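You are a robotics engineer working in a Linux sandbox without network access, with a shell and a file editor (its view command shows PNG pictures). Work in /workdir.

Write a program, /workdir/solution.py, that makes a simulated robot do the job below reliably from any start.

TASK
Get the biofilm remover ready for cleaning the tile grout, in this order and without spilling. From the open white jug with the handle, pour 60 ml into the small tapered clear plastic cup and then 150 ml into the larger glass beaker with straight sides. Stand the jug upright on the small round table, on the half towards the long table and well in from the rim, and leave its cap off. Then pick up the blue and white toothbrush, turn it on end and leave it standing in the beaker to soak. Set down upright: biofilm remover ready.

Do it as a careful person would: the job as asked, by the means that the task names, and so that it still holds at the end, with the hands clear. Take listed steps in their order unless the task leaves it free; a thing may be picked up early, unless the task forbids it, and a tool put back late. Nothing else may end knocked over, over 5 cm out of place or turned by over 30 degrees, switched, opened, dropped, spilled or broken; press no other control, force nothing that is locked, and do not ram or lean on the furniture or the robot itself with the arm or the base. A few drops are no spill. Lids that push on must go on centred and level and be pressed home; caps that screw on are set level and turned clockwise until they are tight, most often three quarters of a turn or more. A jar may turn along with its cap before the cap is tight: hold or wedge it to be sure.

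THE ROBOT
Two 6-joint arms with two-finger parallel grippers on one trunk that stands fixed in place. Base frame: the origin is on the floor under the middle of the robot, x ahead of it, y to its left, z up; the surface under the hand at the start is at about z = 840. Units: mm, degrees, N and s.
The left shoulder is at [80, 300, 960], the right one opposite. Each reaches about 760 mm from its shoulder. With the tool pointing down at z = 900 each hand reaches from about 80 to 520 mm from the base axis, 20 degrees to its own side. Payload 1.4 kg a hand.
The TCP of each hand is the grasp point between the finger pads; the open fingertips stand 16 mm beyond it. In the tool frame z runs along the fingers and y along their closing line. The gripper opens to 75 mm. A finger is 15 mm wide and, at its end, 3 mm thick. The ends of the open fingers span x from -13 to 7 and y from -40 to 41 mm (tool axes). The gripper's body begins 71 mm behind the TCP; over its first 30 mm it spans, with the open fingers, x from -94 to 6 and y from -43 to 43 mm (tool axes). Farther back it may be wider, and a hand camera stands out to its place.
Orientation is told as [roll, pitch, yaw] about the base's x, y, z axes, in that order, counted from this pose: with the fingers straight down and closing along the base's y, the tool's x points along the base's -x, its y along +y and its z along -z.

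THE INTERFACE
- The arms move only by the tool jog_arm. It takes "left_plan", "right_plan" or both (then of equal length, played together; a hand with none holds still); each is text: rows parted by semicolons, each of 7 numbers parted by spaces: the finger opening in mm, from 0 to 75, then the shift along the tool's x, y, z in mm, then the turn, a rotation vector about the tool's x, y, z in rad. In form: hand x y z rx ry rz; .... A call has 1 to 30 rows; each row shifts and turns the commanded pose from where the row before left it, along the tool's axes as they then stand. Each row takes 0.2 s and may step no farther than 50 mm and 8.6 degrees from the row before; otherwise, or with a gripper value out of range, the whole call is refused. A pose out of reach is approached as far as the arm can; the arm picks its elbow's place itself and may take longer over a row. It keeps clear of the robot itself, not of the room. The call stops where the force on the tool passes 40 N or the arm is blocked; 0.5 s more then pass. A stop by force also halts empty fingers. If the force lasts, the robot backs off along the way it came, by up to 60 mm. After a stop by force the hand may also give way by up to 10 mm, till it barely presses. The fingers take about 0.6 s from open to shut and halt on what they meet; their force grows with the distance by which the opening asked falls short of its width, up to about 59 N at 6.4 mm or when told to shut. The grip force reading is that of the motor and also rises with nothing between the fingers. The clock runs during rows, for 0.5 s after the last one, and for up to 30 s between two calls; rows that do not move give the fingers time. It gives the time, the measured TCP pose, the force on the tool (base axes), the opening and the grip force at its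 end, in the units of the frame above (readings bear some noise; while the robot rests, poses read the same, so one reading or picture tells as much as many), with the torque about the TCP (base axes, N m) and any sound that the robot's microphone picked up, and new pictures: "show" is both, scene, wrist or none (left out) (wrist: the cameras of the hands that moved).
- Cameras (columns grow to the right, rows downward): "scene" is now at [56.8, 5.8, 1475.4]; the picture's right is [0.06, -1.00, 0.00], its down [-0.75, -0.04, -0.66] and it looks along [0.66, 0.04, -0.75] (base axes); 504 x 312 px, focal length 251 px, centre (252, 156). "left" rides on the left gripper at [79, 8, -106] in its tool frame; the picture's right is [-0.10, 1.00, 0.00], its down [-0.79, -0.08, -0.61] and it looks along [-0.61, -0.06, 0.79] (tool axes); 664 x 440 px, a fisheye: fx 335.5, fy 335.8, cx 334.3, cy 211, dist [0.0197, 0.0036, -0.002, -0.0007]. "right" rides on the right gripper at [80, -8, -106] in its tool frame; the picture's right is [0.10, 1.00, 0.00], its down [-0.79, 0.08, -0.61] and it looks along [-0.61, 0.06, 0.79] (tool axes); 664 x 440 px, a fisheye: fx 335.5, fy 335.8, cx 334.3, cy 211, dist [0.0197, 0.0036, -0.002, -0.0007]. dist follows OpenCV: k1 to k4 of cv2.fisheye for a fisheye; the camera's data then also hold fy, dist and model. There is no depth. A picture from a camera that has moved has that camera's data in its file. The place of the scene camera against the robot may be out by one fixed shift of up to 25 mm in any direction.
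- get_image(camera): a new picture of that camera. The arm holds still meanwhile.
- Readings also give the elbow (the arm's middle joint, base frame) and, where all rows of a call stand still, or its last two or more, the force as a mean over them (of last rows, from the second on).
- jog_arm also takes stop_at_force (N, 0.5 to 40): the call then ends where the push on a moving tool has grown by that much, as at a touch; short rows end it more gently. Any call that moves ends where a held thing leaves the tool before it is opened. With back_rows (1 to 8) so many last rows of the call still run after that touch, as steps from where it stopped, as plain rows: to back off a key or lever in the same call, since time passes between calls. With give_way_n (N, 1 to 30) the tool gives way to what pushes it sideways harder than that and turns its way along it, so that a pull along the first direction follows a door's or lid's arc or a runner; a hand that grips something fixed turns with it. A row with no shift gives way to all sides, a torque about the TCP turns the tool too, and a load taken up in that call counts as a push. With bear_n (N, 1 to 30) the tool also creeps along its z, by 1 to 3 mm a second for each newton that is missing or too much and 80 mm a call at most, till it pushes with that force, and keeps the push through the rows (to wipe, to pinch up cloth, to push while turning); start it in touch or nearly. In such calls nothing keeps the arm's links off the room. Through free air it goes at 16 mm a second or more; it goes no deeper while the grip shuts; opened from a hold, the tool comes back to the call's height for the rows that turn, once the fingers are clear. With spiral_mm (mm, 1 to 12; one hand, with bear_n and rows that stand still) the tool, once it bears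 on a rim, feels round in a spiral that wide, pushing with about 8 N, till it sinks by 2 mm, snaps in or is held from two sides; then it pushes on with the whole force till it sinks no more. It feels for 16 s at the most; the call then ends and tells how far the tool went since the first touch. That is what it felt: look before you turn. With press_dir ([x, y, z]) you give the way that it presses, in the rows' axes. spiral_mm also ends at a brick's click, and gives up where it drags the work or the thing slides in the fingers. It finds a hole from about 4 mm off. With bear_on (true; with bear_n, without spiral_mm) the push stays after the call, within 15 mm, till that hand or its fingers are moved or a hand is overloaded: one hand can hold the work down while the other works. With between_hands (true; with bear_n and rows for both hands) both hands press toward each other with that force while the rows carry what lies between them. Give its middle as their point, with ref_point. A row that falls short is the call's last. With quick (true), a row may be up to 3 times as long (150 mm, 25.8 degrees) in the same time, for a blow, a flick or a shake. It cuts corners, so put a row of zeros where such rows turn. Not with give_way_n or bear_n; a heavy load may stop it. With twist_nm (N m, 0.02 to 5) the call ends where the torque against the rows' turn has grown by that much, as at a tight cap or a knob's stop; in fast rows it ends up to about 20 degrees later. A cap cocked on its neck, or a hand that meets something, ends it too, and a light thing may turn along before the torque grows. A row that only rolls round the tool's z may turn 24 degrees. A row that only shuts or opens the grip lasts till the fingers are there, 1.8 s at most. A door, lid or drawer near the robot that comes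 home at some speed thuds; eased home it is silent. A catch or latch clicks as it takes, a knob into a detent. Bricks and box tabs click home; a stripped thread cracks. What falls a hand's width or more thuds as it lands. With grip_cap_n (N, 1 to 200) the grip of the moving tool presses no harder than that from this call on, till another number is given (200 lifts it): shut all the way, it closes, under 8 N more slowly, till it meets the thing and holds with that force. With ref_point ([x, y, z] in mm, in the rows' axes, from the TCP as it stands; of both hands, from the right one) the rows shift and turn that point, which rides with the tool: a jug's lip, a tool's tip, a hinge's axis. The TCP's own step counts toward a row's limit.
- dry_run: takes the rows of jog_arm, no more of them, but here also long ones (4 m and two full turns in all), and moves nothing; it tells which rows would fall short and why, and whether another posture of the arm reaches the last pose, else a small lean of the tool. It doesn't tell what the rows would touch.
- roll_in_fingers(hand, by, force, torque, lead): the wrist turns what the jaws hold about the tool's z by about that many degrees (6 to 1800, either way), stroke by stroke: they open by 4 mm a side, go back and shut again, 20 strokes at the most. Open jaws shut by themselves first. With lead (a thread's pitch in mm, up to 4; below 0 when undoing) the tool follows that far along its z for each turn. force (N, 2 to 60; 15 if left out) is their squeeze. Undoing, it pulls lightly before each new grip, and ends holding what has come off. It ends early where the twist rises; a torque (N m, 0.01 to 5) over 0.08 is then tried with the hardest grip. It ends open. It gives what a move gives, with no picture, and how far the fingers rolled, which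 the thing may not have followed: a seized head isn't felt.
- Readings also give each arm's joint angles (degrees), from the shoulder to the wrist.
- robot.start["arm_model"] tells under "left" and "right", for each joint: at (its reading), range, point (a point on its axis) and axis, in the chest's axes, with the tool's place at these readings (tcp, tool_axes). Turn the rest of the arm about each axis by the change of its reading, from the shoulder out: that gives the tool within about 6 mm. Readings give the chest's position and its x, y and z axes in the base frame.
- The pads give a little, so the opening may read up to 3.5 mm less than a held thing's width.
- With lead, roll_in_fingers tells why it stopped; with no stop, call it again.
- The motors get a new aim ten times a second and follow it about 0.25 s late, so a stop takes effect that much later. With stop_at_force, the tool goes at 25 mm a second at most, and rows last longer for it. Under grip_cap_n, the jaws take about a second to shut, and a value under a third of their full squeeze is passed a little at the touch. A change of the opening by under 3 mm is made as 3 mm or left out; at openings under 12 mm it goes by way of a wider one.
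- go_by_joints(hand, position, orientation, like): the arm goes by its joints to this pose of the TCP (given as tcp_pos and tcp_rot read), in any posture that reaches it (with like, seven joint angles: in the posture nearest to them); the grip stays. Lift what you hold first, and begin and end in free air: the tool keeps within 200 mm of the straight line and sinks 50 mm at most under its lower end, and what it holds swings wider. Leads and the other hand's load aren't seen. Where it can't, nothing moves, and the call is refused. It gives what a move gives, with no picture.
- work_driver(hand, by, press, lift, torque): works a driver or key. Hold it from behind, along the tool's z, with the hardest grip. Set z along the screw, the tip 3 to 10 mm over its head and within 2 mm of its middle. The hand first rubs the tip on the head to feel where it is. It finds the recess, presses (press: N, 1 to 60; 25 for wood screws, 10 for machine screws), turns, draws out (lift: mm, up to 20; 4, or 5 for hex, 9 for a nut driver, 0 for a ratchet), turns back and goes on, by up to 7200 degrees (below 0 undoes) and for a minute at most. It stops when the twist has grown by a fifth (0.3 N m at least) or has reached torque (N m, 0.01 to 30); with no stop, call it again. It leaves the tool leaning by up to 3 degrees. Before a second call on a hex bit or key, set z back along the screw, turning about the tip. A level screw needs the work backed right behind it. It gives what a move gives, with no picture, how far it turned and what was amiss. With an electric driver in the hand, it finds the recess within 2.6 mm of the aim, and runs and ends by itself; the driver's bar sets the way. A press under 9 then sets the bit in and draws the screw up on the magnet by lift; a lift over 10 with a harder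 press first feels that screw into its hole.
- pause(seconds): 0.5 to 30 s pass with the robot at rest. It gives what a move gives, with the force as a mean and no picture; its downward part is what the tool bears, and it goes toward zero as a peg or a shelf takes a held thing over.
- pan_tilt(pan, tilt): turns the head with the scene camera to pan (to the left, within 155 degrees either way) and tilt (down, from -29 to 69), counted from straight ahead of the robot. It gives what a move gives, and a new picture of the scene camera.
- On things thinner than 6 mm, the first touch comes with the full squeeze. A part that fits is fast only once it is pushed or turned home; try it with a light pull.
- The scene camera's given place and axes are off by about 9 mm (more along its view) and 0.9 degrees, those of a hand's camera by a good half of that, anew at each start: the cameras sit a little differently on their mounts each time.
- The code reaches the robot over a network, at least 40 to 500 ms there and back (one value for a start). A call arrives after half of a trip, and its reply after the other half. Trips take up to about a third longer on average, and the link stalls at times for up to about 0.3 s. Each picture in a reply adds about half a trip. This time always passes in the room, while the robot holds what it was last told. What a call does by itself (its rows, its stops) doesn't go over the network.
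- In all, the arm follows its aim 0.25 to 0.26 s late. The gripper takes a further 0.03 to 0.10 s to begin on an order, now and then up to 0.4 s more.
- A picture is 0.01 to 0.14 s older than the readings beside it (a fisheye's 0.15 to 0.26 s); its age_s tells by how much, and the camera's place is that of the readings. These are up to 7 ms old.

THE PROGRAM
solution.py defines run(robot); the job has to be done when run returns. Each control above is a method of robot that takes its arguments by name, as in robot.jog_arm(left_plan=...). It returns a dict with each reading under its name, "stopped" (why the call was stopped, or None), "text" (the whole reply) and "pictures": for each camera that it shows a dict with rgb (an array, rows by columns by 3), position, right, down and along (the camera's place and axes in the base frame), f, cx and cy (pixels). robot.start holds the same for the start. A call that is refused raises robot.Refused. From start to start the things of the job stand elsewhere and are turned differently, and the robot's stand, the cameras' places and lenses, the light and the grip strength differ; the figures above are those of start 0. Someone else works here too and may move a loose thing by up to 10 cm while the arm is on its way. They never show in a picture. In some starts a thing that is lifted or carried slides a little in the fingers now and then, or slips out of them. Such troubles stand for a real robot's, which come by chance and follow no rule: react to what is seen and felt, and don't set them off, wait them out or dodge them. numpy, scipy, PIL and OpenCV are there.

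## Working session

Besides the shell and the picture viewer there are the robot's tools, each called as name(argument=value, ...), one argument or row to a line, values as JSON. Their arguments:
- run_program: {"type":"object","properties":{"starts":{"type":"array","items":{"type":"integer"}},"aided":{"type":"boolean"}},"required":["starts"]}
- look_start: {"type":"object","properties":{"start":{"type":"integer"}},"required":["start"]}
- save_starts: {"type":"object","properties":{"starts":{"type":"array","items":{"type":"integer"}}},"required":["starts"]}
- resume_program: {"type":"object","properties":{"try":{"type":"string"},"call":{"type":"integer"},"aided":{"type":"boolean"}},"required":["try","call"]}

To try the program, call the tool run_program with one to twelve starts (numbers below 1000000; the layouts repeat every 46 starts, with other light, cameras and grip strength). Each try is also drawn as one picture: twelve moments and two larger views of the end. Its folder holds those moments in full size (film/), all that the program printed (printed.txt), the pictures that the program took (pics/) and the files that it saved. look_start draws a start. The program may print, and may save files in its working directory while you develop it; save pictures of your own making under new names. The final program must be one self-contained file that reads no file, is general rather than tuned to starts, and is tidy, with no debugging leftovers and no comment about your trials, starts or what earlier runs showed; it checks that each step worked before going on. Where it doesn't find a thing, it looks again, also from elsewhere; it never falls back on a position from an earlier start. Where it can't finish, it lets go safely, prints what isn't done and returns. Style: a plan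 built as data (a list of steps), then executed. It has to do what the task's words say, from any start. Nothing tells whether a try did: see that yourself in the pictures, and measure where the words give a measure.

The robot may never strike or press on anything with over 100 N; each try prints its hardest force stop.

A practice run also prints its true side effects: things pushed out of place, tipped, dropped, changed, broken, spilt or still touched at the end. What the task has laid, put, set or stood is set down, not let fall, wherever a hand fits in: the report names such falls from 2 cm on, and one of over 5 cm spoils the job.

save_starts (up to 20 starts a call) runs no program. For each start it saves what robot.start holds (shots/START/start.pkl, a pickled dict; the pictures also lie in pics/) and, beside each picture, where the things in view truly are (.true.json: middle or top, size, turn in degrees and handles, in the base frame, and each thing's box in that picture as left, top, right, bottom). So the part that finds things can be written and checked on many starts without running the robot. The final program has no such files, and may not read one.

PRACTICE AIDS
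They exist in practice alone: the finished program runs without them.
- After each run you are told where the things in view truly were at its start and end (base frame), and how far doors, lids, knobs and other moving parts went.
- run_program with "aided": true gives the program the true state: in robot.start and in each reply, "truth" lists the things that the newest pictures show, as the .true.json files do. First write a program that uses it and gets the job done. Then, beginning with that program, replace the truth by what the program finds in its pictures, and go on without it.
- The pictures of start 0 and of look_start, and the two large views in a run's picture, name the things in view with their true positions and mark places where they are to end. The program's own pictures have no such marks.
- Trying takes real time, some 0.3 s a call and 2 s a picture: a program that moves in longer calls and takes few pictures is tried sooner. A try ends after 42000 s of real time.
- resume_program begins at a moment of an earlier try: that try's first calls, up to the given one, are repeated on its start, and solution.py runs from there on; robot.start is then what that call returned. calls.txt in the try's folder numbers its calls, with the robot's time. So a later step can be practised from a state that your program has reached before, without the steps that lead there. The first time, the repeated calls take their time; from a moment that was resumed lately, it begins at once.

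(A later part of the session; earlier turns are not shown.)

```bash
cd /workdir; cat src/d_things.py src/d_x_gauge.py
```

```text
# ---------------------------------------------------------------- the things and how they look

def tube(path, radius, step=7.0):
    """Samples (point, direction, radius) along a line of points."""
    path, samples = np.array(path, float), []
    for a, b in zip(path, path[1:]):
        count = max(1, round(np.linalg.norm(b - a) / step))
        samples += [np.r_[a + (b - a) * (k + 0.5) / count, unit(b - a), radius] for k in range(count)]
    return np.array(samples)


def loop(points, step=7.0):
    """Samples (point, direction) round a closed line."""
    return tube(np.vstack([points, points[:1]]), 0.0, step)[:, :6]


def flanks(samples, eye):
    """The two edges that a tube shows to an eye, as samples and their outward normals."""
    normals = unit(np.cross(samples[:, 3:6], samples[:, :3] - eye))
    normals = np.vstack([normals, -normals])
    samples = np.vstack([samples, samples])
    return np.hstack([samples[:, :3] + normals * samples[:, 6:], samples[:, 3:6]]), normals


def cone_sides(eye, x, low, high, step=7.0):
    """The two side edges of an upright round thing between two (radius, z)."""
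    off = eye[:2] - [x, 0]
    slope = (high[0] - low[0]) / (high[1] - low[1])
    spread = math.degrees(math.acos(np.clip((low[0] + slope * (eye[2] - low[1])) / np.linalg.norm(off), -1, 1)))
    ways = [towards(bearing(off) + side * spread) for side in (-1, 1)]
    return np.vstack([tube([r * way + [x, 0, z] for r, z in (low, high)], 0.0, step) for way in ways])[:, :6]


def facing(samples, eye):
    """Those samples of an anticlockwise level loop that are on the near side."""
    return samples[np.sum(np.cross(samples[:, 3:6], UP) * (eye - samples[:, :3]), axis=1) > 0]


def silhouette(parts, eye, step=9.0):
    """Samples (point, direction) along the outer edge that convex parts, together, show to an eye."""
    ahead = parts[0].mean(0) - eye
    aside = unit(np.cross(UP, ahead))
    axes = np.array([aside, np.cross(unit(ahead), aside), unit(ahead)]).T

    def flat(points):
        local = (points - eye) @ axes
        return (local[:, :2] / np.maximum(local[:, 2:], 5.0) * np.linalg.norm(ahead)).astype(np.float32)

    hulls = [part[cv2.convexHull(flat(part), returnPoints=False)[:, 0]] for part in parts]
    hulls, samples = [np.vstack([hull, hull[:1]]) for hull in hulls], []
    for hull in hulls:
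        run = np.r_[0, np.cumsum(np.linalg.norm(np.diff(flat(hull), axis=0), axis=1))]
        before, after = (np.array([np.interp(np.arange(1, run[-1] - 1, step) + off, run, axis) for axis in hull.T]).T
                         for off in (-0.5, 0.5))
        points, free = (before + after) / 2, np.ones(len(before), bool)
        for corners in (flat(other) for other in hulls if other is not hull):
            sides, offs = unit(np.diff(corners, axis=0)), flat(points)[:, None] - corners[:-1]
            free &= np.any(sides[:, 0] * offs[..., 1] - sides[:, 1] * offs[..., 0] < -0.3, axis=1)
        samples.append(np.c_[points, unit(after - before)][free])
    return np.vstack(samples)


class Thing:
    """A shape: its edges and colour marks as an eye sees them, and the posts (x, radius, height) that bound it."""
    round, coloured, posts, sure, weight, step = True, False, (), 0.3, 1.0, 7.0

    def outline(self, eye):
        return np.zeros((0, 6))

    def marks(self, eye):
        return []


class Vessel(Thing):
    """A clear round vessel; its rim and foot both show all round."""
    sure, step = 0.2, 4.0

    def __init__(self, foot, rim, height, wall, floor):
        self.foot, self.radius, self.height, self.wall, self.floor = foot, rim, height, wall, floor
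        self.rim, self.base = loop(ring(rim, height, count=32)), loop(ring(foot, 1.0, count=20))
        self.posts = [(0, rim + 1.5, height)]

    def outline(self, eye):
        sides = cone_sides(eye, 0, (self.foot, 2), (self.radius - 0.8, self.height - 2), 4.5)
        return np.vstack([self.rim, self.base, sides])

    def marks(self, eye):
        return [('red', np.vstack([ring(self.foot / 2, 0, count=4), [[0, 0, self.height / 3]]]), -0.15)]

    def inner(self, z):
        return self.foot + (self.radius - 0.8 - self.foot) * z / self.height - self.wall

    def volume(self, z):
        low, high = self.inner(self.floor), self.inner(z)
        return np.pi * (z - self.floor) * (low * low + low * high + high * high) / 3000


class Pail(Thing):
    posts, sure, step = [(0, 116, 182)], 0.42, 12.0
    lid, base = loop(ring(106, 179, count=48), 14), loop(ring(89, 1, count=40), 14)
    bands = np.vstack([loop(ring(radius, z, count=48), 14) for radius, z in ((108, 156), (103, 132))])

    def outline(self, eye):
        top = self.lid if eye[2] > 200 else facing(self.lid, eye)
        return np.vstack([top, facing(self.bands, eye), facing(self.base, eye),
                          cone_sides(eye, 0, (90, 4), (99, 128), 10)])

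    def marks(self, eye):
        return [('pale', np.vstack([ring(90, 175), ring(80, 110), ring(75, 15)]), 0.3)]

    def room(self, points):
        """Least distance from the tapering pail of points in its frame."""
        radius = np.interp(points[:, 2], [0, 125, 150], [90, 100, 108])
        return np.min(np.maximum(np.hypot(points[:, 0], points[:, 1]) - radius, points[:, 2] - 182))


class Cap(Thing):
    posts, sure, weight = [(0, 22, 22)], 0.35, 0.5

    def marks(self, eye):
        return [('yellow', np.vstack([ring(17, 21), ring(8, 21)]), 0.7), ('yellow', ring(32, 16), -0.7)]


class Jug(Thing):
    round, posts, sure, step = False, [(-34, 37, 190), (0, 34, 190), (34, 37, 196)], 0.55, 12.0
    mouth = loop(ring(NECK_RADIUS - 1.5, NECK[2], NECK[0], 20))
    label = loop(np.array([(-54, 31.2, 31), (54, 31.2, 31), (54, 31.2, 73), (-54, 31.2, 73)]), 12)
    solid = np.vstack([rounded(6, z)[::2] for z in (12, 70, 135)] + [ring(9, 182, NECK[0], 6)])

    def __init__(self):
        profile = ((6.3, 0), (1.8, 1.8), (0, 6.3), (0, 132.5), (0.8, 137.3), (3.1, 141.6), (6.7, 144.7), (11, 146.4))
        body = np.vstack([rounded(inset, z, 32) for inset, z in profile] + [ring(21.6, 166.7, NECK[0], 24)])
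        neck = np.vstack([ring(NECK_RADIUS, z, NECK[0], 32) for z in (164, NECK[2])])
        joint = np.vstack([ring(radius, side * y) for radius, y in ((7.1, 8.6), (4.6, 10.6)) for side in (-1, 1)])
        handle = [(-54.3, 0, 140), (-53.3, 0, 175), (-44.7, 0, 183.4), (-5, 0, 183.4), (10, 0, 165)]
        self.parts = [body, neck] + [np.vstack([joint[:, [0, 2, 1]] + end for end in ends])
                                     for ends in zip(handle, handle[1:])]

    def outline(self, eye):
        parts = [silhouette(self.parts, eye)]
        if eye[2] - NECK[2] > 0.12 * np.linalg.norm(eye):
            parts.append(self.mouth)
        if eye[1] - 32 > 0.25 * np.linalg.norm(eye):
            parts.append(self.label)
        return np.vstack(parts)

    def marks(self, eye):
        side = 32 * np.sign(eye[1])
        label = [('green', block((-45, 45), (side, side), (38, 64), 30), 0.1 * np.sign(side))]
        return [('red', self.solid, -0.5), ('pale', self.solid, 0.25)] + label * int(abs(eye[1]) > 32 + 0.3 * abs(eye[0]))


class Brush(Thing):
    """The toothbrush's frame lies on the table under its middle, with x towards the head."""
    round, coloured, posts, sure, weight = False, True, [(x, 11, 17) for x in range(-85, 86, 17)], 0.7, 0.5
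    shaft = np.vstack([tube([(-88, 0, 4.5), (-10, 0, 4.5)], 6.3), tube([(10, 0, 3.5), (60, 0, 3.5)], 3.8)])

    def outline(self, eye):
        return flanks(self.shaft, eye)[0]

    def marks(self, eye):
        def line(a, b):
            return block((a, b), (0, 0), (7, 7), 4)[::4]

        white = np.vstack([line(-92, -76), line(3, 19)])
        return [('blue', line(-71, -2), 0.6), ('blue', white, -0.3), ('red', line(25, 90), -0.3),
                ('blue', block((-60, -10), (-17, 17), (2, 2), 40), -0.4)]


class Glimpse(Thing):
    """As much of a thing as a picture would show, were the thing at a pose; `share` is how much that is."""

    def __init__(self, view, thing, pose):
        eye = place(invert(pose), view.pose[0])
        outline = thing.outline(eye)
        shown = lookup(view.open, view.project(place(pose, outline[:, :3]))) > 0.9
        self.shown, self.share = outline[shown], shown.mean()
        self.colours = thing.marks(eye) if thing.coloured else []

    def outline(self, eye):
        return self.shown

    def marks(self, eye):
        return self.colours


THINGS = {'pail': Pail(), 'jug': Jug(), 'brush': Brush(), 'cap': Cap(),
          'beaker': Vessel(34.5, 35.5, 95.0, 1.5, 2.0), 'cup': Vessel(22.0, 29.5, 68.0, 0.8, 1.5)}


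def posts_of(name, pose):
    return [(*place(pose, [x, 0, 0])[:2], radius, height) for x, radius, height in THINGS[name].posts]


# ---------------------------------------------------------------- finding things

def likeness(view, thing, positions, rotations, sigma, alike=False):
    """How well a picture shows a thing in each of many poses; `alike` if the poses differ only a little."""
    eyes = np.einsum('nji,nj->ni', rotations, view.pose[0] - positions)
    sides = np.zeros(len(eyes)) if alike else np.round(np.arctan2(eyes[:, 1], eyes[:, 0]) * 5)
    origins, axes = (positions - view.pose[0]) @ view.pose[1], rotations.transpose(0, 2, 1) @ view.pose[1]
    origins, axes, scores = origins.astype(np.float32), axes.astype(np.float32), np.zeros(len(eyes))
    for side in np.unique(sides):
        chosen = np.nonzero(sides == side)[0]
        eye = np.median(eyes[chosen], axis=0)
        outline, marks = thing.outline(eye).astype(np.float32), thing.marks(eye)
        for part in np.array_split(chosen, len(chosen) // 3000 + 1):
            if len(outline):
                points = origins[part, None] + outline[:, :3] @ axes[part]
                uv = view.pixels(points)
                way = unit(view.pixels(points + outline[:, 3:] @ axes[part]) - uv)
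                edges = lookup(view.edges(sigma), uv)
                scores[part] += np.mean(edges[..., 0] * (way[..., 1] ** 2 - way[..., 0] ** 2)
                                        - edges[..., 1] * 2 * way[..., 0] * way[..., 1], axis=1)
            for colour, points, weight in marks:
                uv = view.pixels(origins[part, None] + points.astype(np.float32) @ axes[part])
                scores[part] += weight * np.mean(lookup(view.field(colour), uv) * lookup(view.open, uv), axis=1)
    return scores


def standing(sets):
    """Poses on the table from rows of x, y and heading."""
    return np.c_[sets[:, :2], np.full(len(sets), TABLE)], turn(sets[:, 2:3] * UP)


def sharpness(view, position, step):
    """The blur of the edges, in pixels, that suits a search in steps of so many mm."""
    pixels = 0.45 * step * view.focal[0] / np.linalg.norm(position - view.pose[0])
    return min((1.0, 1.5, 2.2, 3.2, 4.5), key=lambda sigma: abs(sigma - pixels))


def search(views, thing, spots, headings, step):
    """The pose on the table, from among spots and headings, that the pictures show best, and its score."""
    middle = on_table(spots.mean(0))

    def score(sets, step, alike=False):
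        total = 0.0
        for view in views:
            if thing.round:
                off = view.pose[0][:2] - sets[:, :2]
                sets = np.c_[sets[:, :2], np.degrees(np.arctan2(off[:, 1], off[:, 0]))]
            total = total + likeness(view, thing, *standing(sets), sharpness(view, middle, step), alike)
        return total / len(views)

    sets = np.vstack([np.c_[spots[:, :2], np.full(len(spots), heading)] for heading in headings])
    scores, found = score(sets, step), []
    for _ in range(5):
        best = sets[np.argmax(scores)]
        scores[(np.hypot(*(sets - best)[:, :2].T) < 2.5 * step) & (np.abs(wrap(sets[:, 2] - best[2])) < 35)] = -9
        best = refine(lambda s: score(s, step, True), best, (step / 2, step / 2, 6), 3, 80)[0]
        found.append(refine(lambda s: score(s, 0, True), best, (step / 4, step / 4, 3), 5, 80))
    best, value = max(found, key=lambda one: one[1])
    return (on_table(best), rz(best[2])), value


def locate(view, thing, pose, point, doubt, lean):
    """The pose near a given one that one picture shows best, and its score.

    A point of the thing may be off by `doubt` along the thing's axes, and the thing turned about it by `lean`.
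    """
    spread, glimpse = np.r_[np.broadcast_to(doubt, 3), np.broadcast_to(lean, 3)], Glimpse(view, thing, pose)
    if len(glimpse.shown) < 12:
        return pose, 0.0

    def poses(sets):
        turns = turn(sets[:, 3:])
        return place(pose, point + sets[:, :3] - turns @ point), pose[1] @ turns

    def score(sets, step):
        sigma = sharpness(view, place(pose, point), step)
        return likeness(view, glimpse, *poses(sets), sigma, True) - 0.006 * np.square(sets / spread).sum(1)

    step, found = spread[:3].max() / 2, []
    sets = np.random.default_rng(0).standard_normal((2500, 6)) * spread * [1.3, 1.3, 1.3, 0.7, 0.7, 0.7]
    scores = score(sets, step)
    for _ in range(5):
        best = sets[np.argmax(scores)]
        scores[np.linalg.norm((sets - best)[:, :3], axis=1) < 1.5 * step] = -9
        best = refine(lambda s: score(s, step), best, spread / 2.5, 4, 120)[0]
        found.append(refine(lambda s: score(s, 0), best, spread / 6, 7, 120))
    best = max(found, key=lambda one: one[1])[0]
    glimpse = Glimpse(view, thing, [part[0] for part in poses(best[None])])
    best, value = refine(lambda s: score(s, 0), best, spread / 10, 6, 120)
    return tuple(part[0] for part in poses(best[None])), value


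def nudge(view, thing, pose, doubt):
    """The pose on the table, a few mm from a given one, that a picture shows best, and its score."""
    best = np.r_[pose[0][:2], heading_of(pose)]
    for step, spread in ((doubt, doubt), (0, doubt / 3)):
        sigma = sharpness(view, pose[0], step)
        best, value = refine(lambda sets: likeness(view, thing, *standing(sets), sigma, True), best,
                             (spread, spread, 0.01 if thing.round else spread / 2), 4, 96)
    return (on_table(best), rz(best[2])), value


def fuse(sightings, doubt):
    """The shift that agrees best with sightings (shift, line of sight, doubt across it, doubt along it)."""
    weight, total = np.eye(3) / doubt ** 2, np.zeros(3)
    for shift, sight, across, along in sightings:
        deep = np.outer(unit(sight), unit(sight))
        one = (np.eye(3) - deep) / across ** 2 + deep / along ** 2
        weight, total = weight + one, total + one @ shift
    return np.linalg.solve(weight, total)


def in_sight(view, name, places):
    """The share of a thing that lies in a picture and is not hidden by the jug or the pail."""
    points = place(places[name], [(x, 0, k * high) for x, _, high in THINGS[name].posts for k in (0.05, 0.5, 0.95)])
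    solid = [post for other in {'jug', 'pail'} & set(places) - {name} for post in posts_of(other, places[other])]
    rays = view.pose[0] + (points - view.pose[0])[:, None] * np.linspace(0, 0.92, 40)[:, None]
    return np.mean((lookup(view.open, view.project(points)) > 0.5) & ~within(rays, solid).any(1))


def match(view, places, reach):
    """The level shift of a camera with which its picture fits the known things best, and the score of the fit."""
    names = [name for name in places if in_sight(view, name, places) > 0.3]

    def score(shifts, step):
        total = -0.15 * np.square(shifts / reach).sum(1)
        for name in names:
            positions = places[name][0] - np.c_[shifts, np.zeros(len(shifts))]
            rotations = np.broadcast_to(places[name][1], (len(shifts), 3, 3))
            sigma = sharpness(view, places[name][0], step)
            total += THINGS[name].weight * likeness(view, THINGS[name], positions, rotations, sigma, True)
        return total

    shifts = block((-reach, reach), (-reach, reach), (0, 0), 5)[::2, :2]
    best, value = refine(lambda s: score(s, 4), shifts[np.argmax(score(shifts, 8))], (4, 4), 4, 64)
    return np.r_[best, 0.0], value


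def find_table(view):
    """The small table's pose from the scene camera: a red oval that runs into the long table at one end."""
    red = blur(view.field('red'), 1.5)
    rim = ring(1.0, 0.0, count=48) * np.r_[OVAL, 0]
    free = rim[rim[:, 0] < 0.4 * OVAL[0]]
    outward = unit(free / np.r_[OVAL, 1] ** 2)
    beyond = block((LONG_TABLE_EDGE + 100, LONG_TABLE_EDGE + 400), (0, 500), (0, 0), 150)

    def score(sets, band):
        positions, rotations = standing(sets)

        def redness(points):
            return lookup(red, view.project(positions[:, None] + points @ rotations.transpose(0, 2, 1))).mean(1)

        return (redness(free - band * outward) - redness(free + band * outward - 22 * UP)
                + 0.3 * redness(0.6 * rim) + 0.3 * redness(beyond))

    sets = block((350, 1100), (-700, 500), (0, 0), 35)[::2]
    sets = np.vstack([sets + [0, 0, heading] for heading in range(0, 360, 20)])
    best = refine(lambda s: score(s, 25), sets[np.argmax(score(sets, 35))], (25, 25, 12))[0]
    table = (on_table(best), rz(best[2]))
    table = (table[0], rz(plank_heading(view, table) - PLANK_SKEW))
    level_by_planks(view, table, 1.2)
    best, value = refine(lambda s: score(np.c_[s, np.full(len(s), bearing(table[1][:, 0]))], 9), best[:2], (15, 15))
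    return (on_table(best), table[1]), value


# ---------------------------------------------------------------- watching a vessel fill

class Gauge:
    """Compares pictures of a vessel from a resting camera, each sampled on an upright plane through the vessel."""

    def __init__(self, view, vessel, pose):
        self.vessel, self.fix = vessel, compose(invert(view.reported), view.pose)
        eye = place(invert(pose), view.pose[0])
        step = 0.8 * np.linalg.norm(eye) / view.focal[0]
        aside = unit(np.cross(UP, eye))
        below = vessel.radius * eye[2] / (np.linalg.norm(eye[:2]) - vessel.radius) + 8
        across, high = np.meshgrid(np.arange(-vessel.radius - 12, vessel.radius + 12, step),
                                   np.arange(-below, vessel.height + 5, step))
        grid = across[..., None] * aside + high[..., None] * UP
        self.grid = place(pose, grid)
        rays = unit(grid - eye)
        along = grid[..., None, :] + np.arange(-60, 60, 0.5)[:, None] * rays[..., None, :]
        within = ((np.hypot(along[..., 0], along[..., 1]) < vessel.inner(along[..., 2]) - 1.5)
                  & (along[..., 2] > vessel.floor))
        self.lowest = np.where(within, along[..., 2], np.inf).min(-1)
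        self.highest = np.where(within, along[..., 2], -np.inf).max(-1)
        self.first = self.last = self.patch(view)

    def patch(self, view):
        view.pose = compose(view.reported, self.fix)
        return lookup(blur(view.field('light'), 0.6), view.project(self.grid))

    def stir(self, view):
        """The share of the vessel's floor that has changed since the last picture."""
        patch = self.patch(view)
        old, new = (blur(p, 0.8) - blur(p, 7) for p in (self.last, patch))
        self.last = patch
        change = np.abs(new - old).mean(2)
        slope = np.hypot(*np.gradient(old.mean(2)))
        moved = change > 3.2 * np.median(change) + 0.6 * cv2.dilate(slope, np.ones((3, 3))) + 0.004
        return float(moved[self.lowest < self.vessel.floor + 5].mean())
```

```bash
cd /workdir; cat src/e_plan.py src/f_arm.py
```

```text
# ---------------------------------------------------------------- planning: free moves and looks

PARK = {'left': (np.array([300.0, 380.0, 1030.0]), aim(15, 80)),
        'right': (np.array([250.0, -520.0, 1030.0]), aim(-48, 80))}


def joint_line(hand, start, goal):
    """Poses, each a short step from the last, on the way along which all joints turn evenly."""
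    first, last = joints(hand, start)[0], joints(hand, goal)[0]
    coarse = [chain(hand, q)[0] for q in np.linspace(first, last, 9)]
    steps = max(max(np.linalg.norm(b[0] - a[0]) / 36, np.linalg.norm(turn_of(a[1].T @ b[1])) / 6.5)
                for a, b in zip(coarse, coarse[1:]))
    return [chain(hand, q)[0] for q in np.linspace(first, last, int(8 * steps) + 2)[1:]]


def plan_travel(hand, start, goal, posts, other, carried=np.zeros((0, 3))):
    """Poses of a way that keeps the arm and what it carries off the table, the posts and the other arm."""
    tree = cKDTree(other)

    def clearance(pose):
        cloud = np.vstack([arm_cloud(hand, pose), place(pose, carried)])
        return min(room(cloud, posts), cloud[:, 2].min() - TABLE,
                   tree.query(cloud, distance_upper_bound=60)[0].min() - 15)

    def drawn_in(pose, back, up):
        return shifted(pose, up * UP + back * towards(bearing(ARM_BASE[hand] - pose[0])))

    def leg(a, b):
        key = id(a), id(b)
        if key not in legs:
            way = joint_line(hand, a, b)
            legs[key] = way, min(map(clearance, way))
        return legs[key]

    detours = ((0, 60), (50, 50), (110, 30), (50, 140), (150, 110), (220, 60))
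    firsts, lasts = ([[]] + [[pose] for pose in (drawn_in(end, *detour) for detour in detours) if ease(hand, pose) > 3]
                     for end in (start, goal))
    halfway = (joints(hand, start)[0] + joints(hand, goal)[0]) / 2 + [0, -10, -10, 0, 0, 0]
    scattered = [chain(hand, q)[0] for q in halfway + np.random.default_rng(0).normal(0, 20, (24, 6))]
    middles = [[], [PARK[hand]]] + [[pose] for pose in scattered if ease(hand, pose) > 3 and clearance(pose) > 40]
    routes = sorted(([start] + first + middle + last + [goal] for first in firsts for middle in middles for last in lasts),
                    key=lambda stops: sum(50 + np.linalg.norm(b[0] - a[0]) for a, b in zip(stops, stops[1:])))
    wanted, best, legs = min(25.0, clearance(start) - 2, clearance(goal) - 2), (0.0, None), {}
    for stops in routes:
        ways, rooms = zip(*(leg(a, b) for a, b in zip(stops, stops[1:])))
        if min(rooms) >= wanted:
            return sum(ways, [])
        best = max(best, (min(rooms), sum(ways, [])), key=lambda one: one[0])
    if best[1] is None:
        raise Trouble('the %s arm has no clear way' % hand)
    return best[1]


def camera_at(hand, spot, azimuth, dip):
    """Tool pose that puts the hand's camera on a spot."""
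    rot = aim(azimuth, dip)
    return spot - rot @ CAMERA_ON_TOOL[hand], rot


def plan_look(hand, target, azimuth, distance, slope, posts):
    """A pose whose camera sees a point from as near as may be to an azimuth, a distance and a slope."""
    options = [(abs(aside) + farther / 3 + 1.5 * abs(steeper) + 0.6 * abs(askew), aside, farther, steeper, askew)
               for aside in range(-60, 61, 10) for farther in range(0, 301, 25)
               for steeper in (-16, -8, 0, 8) for askew in (-20, 0, 20)]
    for _, aside, farther, steeper, askew in sorted(options):
        sight = aim(azimuth + aside, slope + steeper)[:, 2]
        pose = camera_at(hand, target - (distance + farther) * sight, azimuth + aside + askew, slope + steeper + 27)
        if ease(hand, pose) > 12:
            cloud = arm_cloud(hand, pose)
            if min(room(cloud, posts), cloud[:, 2].min() - TABLE) > 40:
                return pose
    raise Trouble('the %s hand has no place to look from' % hand)


# ---------------------------------------------------------------- planning: taking the jug

def body_grip(depth, dip):
    """The tool in the jug's frame, across the body from behind, so far ahead of the jug's back."""
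    return np.array([depth - 63.5, 0.0, 122.0 - 0.9 * dip]), aim(0, dip)


BODY_GRIPS = [body_grip(depth, dip) for depth in (46, 37) for dip in (13, 0)]


def neck_grip(azimuth, dip):
    return NECK - 7 * UP - 3 * towards(azimuth), aim(azimuth, dip)


def can_take(jug, grip, posts, spare=12.0):
    """Whether the right hand can go in and out behind the jug, and lift it."""
    poses = [shifted(compose(jug, grip), -back * jug[1][:, 0]) for back in (0, 45, 90)]
    return (min(ease('right', pose) for pose in poses + [shifted(poses[0], 70 * UP)]) > spare
            and min(room(place(pose, HAND_CLOUD), posts) for pose in poses) > 10)


def plan_twist(jug, body, posts, table):
    """One stroke that turns the standing jug by its neck towards where a body grip can take it: grip and jug poses."""
    heading, best = heading_of(jug), (np.inf, None, None)
    slides = [np.zeros(3)] + [far * towards(way) for far in (12, 24) for way in range(0, 360, 45)]

    def handy(pose):
        return (ease('right', pose) > 14 and ease('right', backed(pose, 50)) > 6
                and room(place(pose, HAND_CLOUD), posts) > 20)

    grips = [(max(0.0, 50 - abs(abs(azimuth) - 90)) * weight + 5 * (dip < 30), neck_grip(azimuth, dip))
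             for dip, weight in ((38, 0.3), (28, 0.7)) for azimuth in range(-170, 181, 10)]
    grips = [(awkward, grip) for awkward, grip in grips if handy(compose(jug, grip))]
    for sense in (-1, 1):
        good = [can_take((jug[0], rz(heading + sense * angle)), body, posts) for angle in range(0, 360, 4)]
        need = 4 * max(range(4, 90), key=lambda k: sum(good[k - 3:k + 4]) - k / 90)
        for slide in slides:
            way = [(jug[0] + slide * min(1.0, angle / min(need, 50)), rz(heading + sense * angle))
                   for angle in np.linspace(0, need, need // 7 + 2)]
            feet = np.vstack([place(pose, JUG_FOOT) for pose in way[1:]])
            cost = (8 * max(0.0, 16 - min(room(feet, posts), inside(table, feet).min())) + np.linalg.norm(slide)
                    + 0.3 * need + 30 * (not can_take(way[-1], body, posts)))
            for awkward, grip in grips:
                if cost + awkward < best[0]:
                    count = next((k for k, pose in enumerate(way) if not handy(compose(pose, grip))), len(way))
                    left = need * (len(way) - count) / (len(way) - 1)
                    if count > 2:
                        best = min(best, (cost + awkward + left + 15 * (left > 15), grip, way[:count]), key=lambda one: one[0])
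    if best[1] is None:
        raise Trouble('the jug cannot be reached by its neck')
    return best[1:]


def plan_stand(grip, posts, table, brush):
    """Poses for the jug on the small table's half towards the long table, the best first.

    They keep away from the rim and from other things, and leave the hand room to take the toothbrush.
    """
    spots = place(table, block((-36, 170), (-150, 150), (0, 0), 12)[::2])
    others = [post for post in posts if post[3] > 30]
    grips = [g for g in UPENDING_GRIPS + MOVING_GRIPS if first_grip(brush, [g], others, 10) is not None][:6:5]
    hands = [place(compose(brush, g), hand_cloud(BRUSH_OPENING)) for g in grips]
    found = []
    for spot in spots[inside(table, spots) > 95]:
        ahead = place(invert(table), spot)[0]
        for heading in radial(spot) + np.arange(-70, 81, 10):
            jug = (spot, rz(heading))
            foot = place(jug, JUG_FOOT)
            free, rim = room(foot, posts), inside(table, foot).min()
            if free > 10 and rim > 45:
                handy = max([room(hand, posts_of('jug', jug)) for hand in hands], default=30.0)
                found.append((0.15 * max(0, 32 - free) ** 2 + max(0, 15 - ahead) + max(0, -ahead) + max(0, 22 - handy)
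                              + 0.3 * max(0, 95 - rim) + 0.1 * abs(heading - radial(spot)), jug))
    return (jug for _, jug in sorted(found, key=lambda one: one[0]) if can_take(jug, grip, posts))


# ---------------------------------------------------------------- planning: the pours

LIP_GAP, LIP_AHEAD = 21.0, 2.0


class Stance:
    """The jug by the place of its lip, its heading, the side that it tips to (from the spout) and its tilt."""

    def __init__(self, lip, heading, side, tilt):
        self.lip, self.heading, self.side, self.tilt = np.array(lip, float), heading, side, tilt

    def but(self, **changes):
        return Stance(**{**vars(self), **changes})

    def toward(self, other, share):
        return Stance(**{k: v + share * (getattr(other, k) - v) for k, v in vars(self).items()})

    def pose(self):
        rot = rz(self.heading + self.side) @ ry(self.tilt) @ rz(-self.side)
        return self.lip - rot @ lip_on_jug(self.side), rot

    def raised(self, by):
        return self.but(lip=self.lip + by * UP)


def lip_on_jug(side):
    return NECK + NECK_RADIUS * towards(side)


def upright(jug, side):
    """The stance of an upright jug."""
    return Stance(place(jug, lip_on_jug(side)), heading_of(jug), side, 0.0)


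def beside(stance):
    """The upright jug where a tilted one has its body."""
    return upright((on_table(place(stance.pose(), [0, 0, 70])), rz(stance.heading)), stance.side)


class Site:
    """What the held jug has to keep clear of: the low things, which it is lifted over, and the pail."""

    def __init__(self, places, grip):
        self.grip, self.cloud = grip, np.vstack([JUG_CLOUD, place(grip, HAND_CLOUD)])
        self.pail = places['pail'][0]
        self.low = [post for name in places if name not in ('pail', 'jug') for post in posts_of(name, places[name])]

    def spare(self, stance):
        return ease('right', compose(stance.pose(), self.grip))

    def free(self, stance):
        return THINGS['pail'].room(place(stance.pose(), self.cloud) - self.pail)

    def headroom(self, stance, side, floor):
        return headroom(place(stance.pose(), self.cloud), self.low, side, floor)

    def carry(self, start, goal, margin=28.0):
        """Stances from one to another, lifted so that the whole way between them is clear; None if there is none."""
        legs = int(max(np.linalg.norm((goal.lip - start.lip)[:2]) / 90, abs(goal.heading - start.heading) / 25,
                       abs(goal.tilt - start.tilt) / 22)) + 1
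        wanted = min(12.0, self.free(start) - 3, self.free(goal) - 3)
        for detour in (0, 30, 60, 90, 120):
            fine = []
            for share in np.linspace(0, 1, 4 * legs + 1):
                stance = start.toward(goal, share)
                stance = stance.but(lip=stance.lip - detour * math.sin(math.pi * share) * towards(radial(stance.lip)))
                fine.append(stance.raised(TABLE - place(stance.pose(), self.cloud)[:, 2].min()))
            lifts = [margin - self.headroom(stance, 20, 10.0) for stance in fine]
            way = [fine[k].raised(max(lifts[max(0, k - 4):k + 5])) for k in range(0, len(fine), 4)]
            between = [way[k // 4].toward(way[min(legs, k // 4 + 1)], k % 4 / 4) for k in range(1, len(fine))]
            if min(map(self.free, between)) > max(wanted, 0) and min(map(self.spare, way)) > 0:
                return way
        return None


class Pour:
    """A way of pouring: the lip stays over the middle of a vessel, as low as the jug and the hand allow."""

    def __init__(self, site, name, spot, heading, side):
        self.site, self.name, self.spot, self.heading, self.side = site, name, spot, heading, side
        self.onset = float(np.interp(side, [20, 40, 60, 80, 100], [55.5, 59.2, 65.3, 72.9, 79.7]))
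        self.ml_a_degree = float(np.interp(side, [20, 60, 90], [36, 30, 28]))
        self.onset += (name == 'beaker') * 60 / self.ml_a_degree
        self.lip = on_table(spot, THINGS[name].height + LIP_GAP) + LIP_AHEAD * towards(heading + side)
        self.lip = max((self.at(self.onset + more).lip for more in (2, 8)), key=lambda lip: lip[2])

    def at(self, tilt):
        stance = Stance(self.lip, self.heading, self.side, tilt)
        margin = np.interp(self.onset - tilt, [0, 30], [9, 22])
        return stance.raised(max(0.0, margin - self.site.headroom(stance, margin / 2, 5.0)))

    def poised(self):
        """Half tilted and a little high, where the holding hand's camera sees the vessel too."""
        stance = self.at(44.0)
        return stance.raised(max(0.0, self.lip[2] + 25 - stance.lip[2]))

    def stances(self):
        return [self.poised()] + [self.at(self.onset + more) for more in (-9, 2, 8)]


def plan_pours(site, name, vessel, short=0.0):
    """Cost and way of the pours that clear everything, the lowest and roomiest first.

    Where the arm cannot bring the lip over the vessel's middle, the pours fall a little short of it.
    """
    ahead, found = radial(vessel), []
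    for side in range(30, 101, 5):
        for heading in ahead + np.arange(-51, 45, 3):
            rough = Stance(on_table(vessel, 115), heading, side, 48 + 0.3 * side)
            if site.spare(rough) > -8 and site.free(rough) > -15:
                pour = Pour(site, name, vessel, heading, side)
                stances = pour.stances()[1:]
                spare, free = min(map(site.spare, stances)), min(map(site.free, stances))
                if spare > 0 and free > 3:
                    found.append((pour.lip[2] - TABLE + 0.3 * abs(90 - side) + 0.1 * abs(heading - ahead) + 8 * short
                                  + max(0, 20 - free) ** 2 / 8 + max(0, 16 - spare) ** 2 / 8, pour))
    if not found and short < 12:
        return plan_pours(site, name, vessel - 4 * towards(ahead - 30), short + 4)
    return sorted(found, key=lambda one: one[0])


def plan_watch(vessel, busy, posts):
    """A pose for the left hand from which it sees into a vessel (x, y, radius, height) against the bare table.

    The hand and its line of sight keep clear of the busy points.
    """
    tree, foot = cKDTree(busy), on_table(vessel)
    others = [post for post in posts if np.hypot(post[0] - vessel[0], post[1] - vessel[1]) > 1]
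    options = []
    for azimuth in range(80, 205, 5):
        marks = foot + block((-0.8 * vessel[2],) * 2, (-15, 15), (0.2 * vessel[3], 0.55 * vessel[3]))[::2] @ rz(azimuth).T
        for height in (110, 135, 160, 185, 210):
            for distance in range(200, 480, 12):
                eye = foot + distance * towards(azimuth) + height * UP
                dip = math.degrees(math.atan2(height, distance - vessel[2])) + 7
                poses = [camera_at('left', eye, azimuth + 180 + askew, dip) for askew in (0, -7, 7)]
                pose = next((pose for pose in poses if ease('left', pose) > 10), None)
                if pose is not None:
                    rays = eye + (marks - eye)[:, None] * np.linspace(0.1, 1.5, 30)[:, None]
                    hits = within(rays, others)
                    hidden = tree.query(rays[:, :16].reshape(-1, 3), distance_upper_bound=16)[0].min() < 15
                    options.append((math.hypot(distance, height) + 4 * max(0, 42 - dip) + 300 * hidden
                                    + 130 * hits[:, :19].any(1).mean() + 150 * hits[:, 19:].any(1).mean(), pose))
    for _, pose in sorted(options, key=lambda one: one[0]):
        cloud = arm_cloud('left', pose)
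        if room(cloud, posts) > 25 and tree.query(cloud, distance_upper_bound=45)[0].min() > 40:
            return pose
    raise Trouble('the left hand has no place to watch from')


# ---------------------------------------------------------------- planning: the toothbrush

def brush_grip(along, azimuth, dip, lean=0.0):
    """The tool in the toothbrush's frame, on the blue grip, with the fingertips just on the table."""
    rot = rx(lean) @ aim(azimuth, dip)
    tips = np.array([[7.0, 0.0, 16.0], [-13.0, 0.0, 16.0]]) @ rot.T
    return np.array([along, 0.0, 0.0]) - tips[np.argmin(tips[:, 2])], rot


# With the first grips the hand can stand the brush head down; with the others it can only move it on the table.
UPENDING_GRIPS = [brush_grip(-42, 180, dip, lean) for lean in (0, 7, -7, 13, -13) for dip in (98, 91)]
MOVING_GRIPS = [brush_grip(along, azimuth, dip) for dip in (62, 55, 48, 41, 34) for along in (-28, -10)
                for azimuth in (180, 0)]


def first_grip(brush, grips, posts, spare):
    """The first of the grips with which the right hand can come down on the toothbrush and lift it."""
    for grip in grips:
        pose = compose(brush, grip)
        if (ease('right', pose) > spare and ease('right', shifted(pose, 45 * UP)) > spare / 2
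                and room(place(pose, hand_cloud(BRUSH_OPENING)), posts) > 8):
            return grip
    return None


def plan_relay(grip, posts, table):
    """A place to lay the held toothbrush from which it can be taken with an upending grip."""
    spots = place(table, block((-340, 200), (-240, 240), (0, 0), 20)[::2])
    spots = spots[(inside(table, spots) > 30) & (np.linalg.norm((spots - ARM_BASE['right'])[:, :2], axis=1) < 580)]
    found = []
    for spot in spots:
        for heading in range(0, 360, 15):
            brush = (spot, rz(heading))
            cloud = place(brush, BRUSH_CLOUD)
            free = min(room(cloud, posts), inside(table, cloud).min())
            if free > 25 and first_grip(brush, [grip], posts, 16) is not None:
                for rank, second in enumerate(UPENDING_GRIPS[::2]):
                    if first_grip(brush, [second], posts, 16) is not None:
                        spare = min(ease('right', compose(brush, g)) for g in (grip, second))
                        found.append((5 * rank + max(0, 40 - spare) + 0.5 * max(0, 55 - free), brush))
                        break
    if not found:
        raise Trouble('there is no place to lay the toothbrush for a new grip')
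    return min(found, key=lambda one: one[0])[1]


def head_down(tip, azimuth, lean):
    """The toothbrush's pose with the tip of its head at a point, its handle leaning along an azimuth."""
    rot = rz(azimuth) @ ry(90 + lean) @ rx(180)
    return tip - rot @ BRUSH_TIP, rot


def plan_dip(beaker, grip, posts):
    """The azimuth from which the hand has most room to lower the toothbrush into the beaker."""
    found = []
    for azimuth in radial(beaker) + np.arange(-50, 51, 5):
        poses = [compose(head_down(beaker + high * UP, azimuth, lean), grip)
                 for high, lean in ((120, 0), (50, 0), (0, 0), (0, 10))]
        poses.append(shifted(poses[-1], -70 * towards(azimuth)))
        spare = min(ease('right', pose) for pose in poses)
        free = min(room(place(pose, hand_cloud(BRUSH_OPENING)), posts) for pose in poses)
        found.append((min(spare, 25) + min(free, 35) - 100 * (min(spare, free) < 4), azimuth))
    value, azimuth = max(found)
    if value < 0:
        raise Trouble('the hand cannot reach over the beaker')
    return azimuth


# ---------------------------------------------------------------- the arms

class Dropped(Exception):
    """What the hand held has left it."""


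class Arm:
    """One arm. `read` is the tool's pose as the motors tell it, `pose` the same corrected by the cameras."""

    def __init__(self, robot, hand):
        self.robot, self.hand = robot, hand
        self.note(robot.start)
        self.command, self.opening = self.read, WIDE_OPEN
        self.offset, self.twist, self.doubt = np.zeros(3), np.eye(3), 3.5

    def note(self, reply):
        self.read = np.array(reply[self.hand + '_tcp_pos'], float), from_angles(*reply[self.hand + '_tcp_rot'])
        self.width, self.squeeze = reply[self.hand + '_width'], reply[self.hand + '_finger_force']
        self.time = reply['time_s']
        return reply

    @property
    def pose(self):
        return self.read[0] + self.offset, self.read[1] @ self.twist

    def as_read(self, pose):
        return pose[0] - self.offset, pose[1] @ self.twist.T

    def cloud(self):
        return arm_cloud(self.hand, self.pose)

    def picture(self, fingers=True):
        """A view from the hand, blind where its own gripper is, or only the gripper's body."""
        view = View(self.robot.get_image(camera=self.hand)['pictures'][self.hand], self.pose[0])
        view.cover(self.hand, self.width if fingers else 160)
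        view.mount = compose(invert(self.read), view.reported)
        view.pose = compose(self.pose, view.mount)
        return view

    def correct(self, pose):
        self.offset, self.twist = pose[0] - self.read[0], self.read[1].T @ pose[1]

    def learn(self, view):
        """Takes over what a corrected picture tells about the tool's true pose."""
        self.correct(compose(view.pose, invert(view.mount)))
        self.offset[2] *= 0.6

    def play(self, commands, **options):
        """Sends commanded poses as rows; False if the arm was stopped on the way."""
        for first in range(0, len(commands), 30):
            rows = []
            for pose in commands[first:first + 30]:
                shift, rot = compose(invert(self.command), pose)
                rows.append('%.1f %.3f %.3f %.3f %.5f %.5f %.5f' % (self.opening, *shift, *np.radians(turn_of(rot))))
                self.command = pose
            stopped = self.note(self.robot.jog_arm(**{self.hand + '_plan': ';'.join(rows)}, **options))['stopped']
            if stopped:
                self.command = self.read
                if 'held thing left' in stopped:
                    raise Dropped()
                return False
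        return True

    def follow(self, poses, step=36.0):
        """Moves through poses by straight steps; False if the arm was stopped."""
        commands, last = [], self.command
        for pose in map(self.as_read, poses):
            count = int(max(np.linalg.norm(pose[0] - last[0]) / (1.3 * step),
                            np.linalg.norm(turn_of(last[1].T @ pose[1])) / 8)) + 1
            commands += [blend(last, pose, (k + 1) / count) for k in range(count)]
            last = pose
        return self.play(commands)

    def settle(self, pose, within=2.5):
        """Makes up for the way in which the soft joints leave the tool off a pose."""
        for _ in range(2):
            goal = self.as_read(pose)
            miss, askew = goal[0] - self.read[0], turn_of(goal[1] @ self.read[1].T)
            if np.linalg.norm(miss) < within or np.linalg.norm(miss) > 30 or np.linalg.norm(askew) > 7:
                return
            self.play([(self.command[0] + 0.9 * miss, turn(0.7 * askew) @ self.command[1])])

    def shift(self, poses, step=12.0):
        """Like follow, but keeps the allowance that the command has over the tool's present pose."""
        extra = self.command[0] - self.read[0]
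        return self.follow([shifted(pose, extra) for pose in poses], step)

    def grip(self, opening, **options):
        self.opening = opening
        self.play([self.command] * 3, **options)

    def jump(self, command, splits=3):
        """Goes by the joints, which a heavy load does not hinder; in halves where the whole way is refused."""
        try:
            reply = self.note(self.robot.go_by_joints(hand=self.hand, position=command[0].tolist(),
                                                      orientation=angles_of(command[1])))
        except self.robot.Refused:
            if not splits:
                return False
            halfway = chain(self.hand, (joints(self.hand, self.command)[0] + joints(self.hand, command)[0]) / 2)[0]
            return self.jump(halfway, splits - 1) and self.jump(command, splits - 1)
        self.command = self.read if reply['stopped'] else command
        return not reply['stopped']

    def wait(self, seconds):
        self.note(self.robot.pause(seconds=float(np.clip(seconds, 0.5, 30))))


class Load:
    """The jug in the right hand. The joints sag under it and stick, and are commanded so as to allow for both."""
    STICKING = np.array([0.25, 0.7, 0.35, 0.6, 0.3, 0.3])

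    def __init__(self, arm, grip):
        self.arm, self.grip, self.weight, self.borne = arm, grip, 9.0, 0.0
        self.trail = np.array([self.STICKING, -self.STICKING])

    @property
    def pose(self):
        return compose(self.arm.pose, invert(self.grip))

    def sag(self, q):
        return self.weight * give('right', q, place(invert(self.grip), JUG_MASS_CENTRE))

    def check(self):
        if self.arm.width < 45 or self.arm.squeeze < 10:
            raise Dropped()

    def move(self, jug, borne=1.0):
        """Brings the jug to a pose, with the arm bearing a share of its weight."""
        goal, now, last = (joints('right', pose)[0] for pose in
                           (self.arm.as_read(compose(jug, self.grip)), self.arm.read, self.arm.command))
        rising, moving = (goal > now).astype(int), np.abs(goal - now) > 0.2
        each = np.arange(6)
        slack = np.where(moving, self.trail[rising, each], now - last - self.borne * self.sag(now))
        command = np.clip(goal - borne * self.sag(goal) - slack * (borne == 1), JOINT_LOW, JOINT_HIGH)
        arrived = self.arm.jump(chain('right', command)[0])
        self.check()
        self.borne, then = borne, joints('right', self.arm.read)[0]
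        if arrived and borne == 1:
            change = np.where(moving, then - command - self.sag(then) - slack, 0.0)
            self.trail += 0.45 * change
            self.trail[rising, each] += 0.25 * change
        return arrived
```

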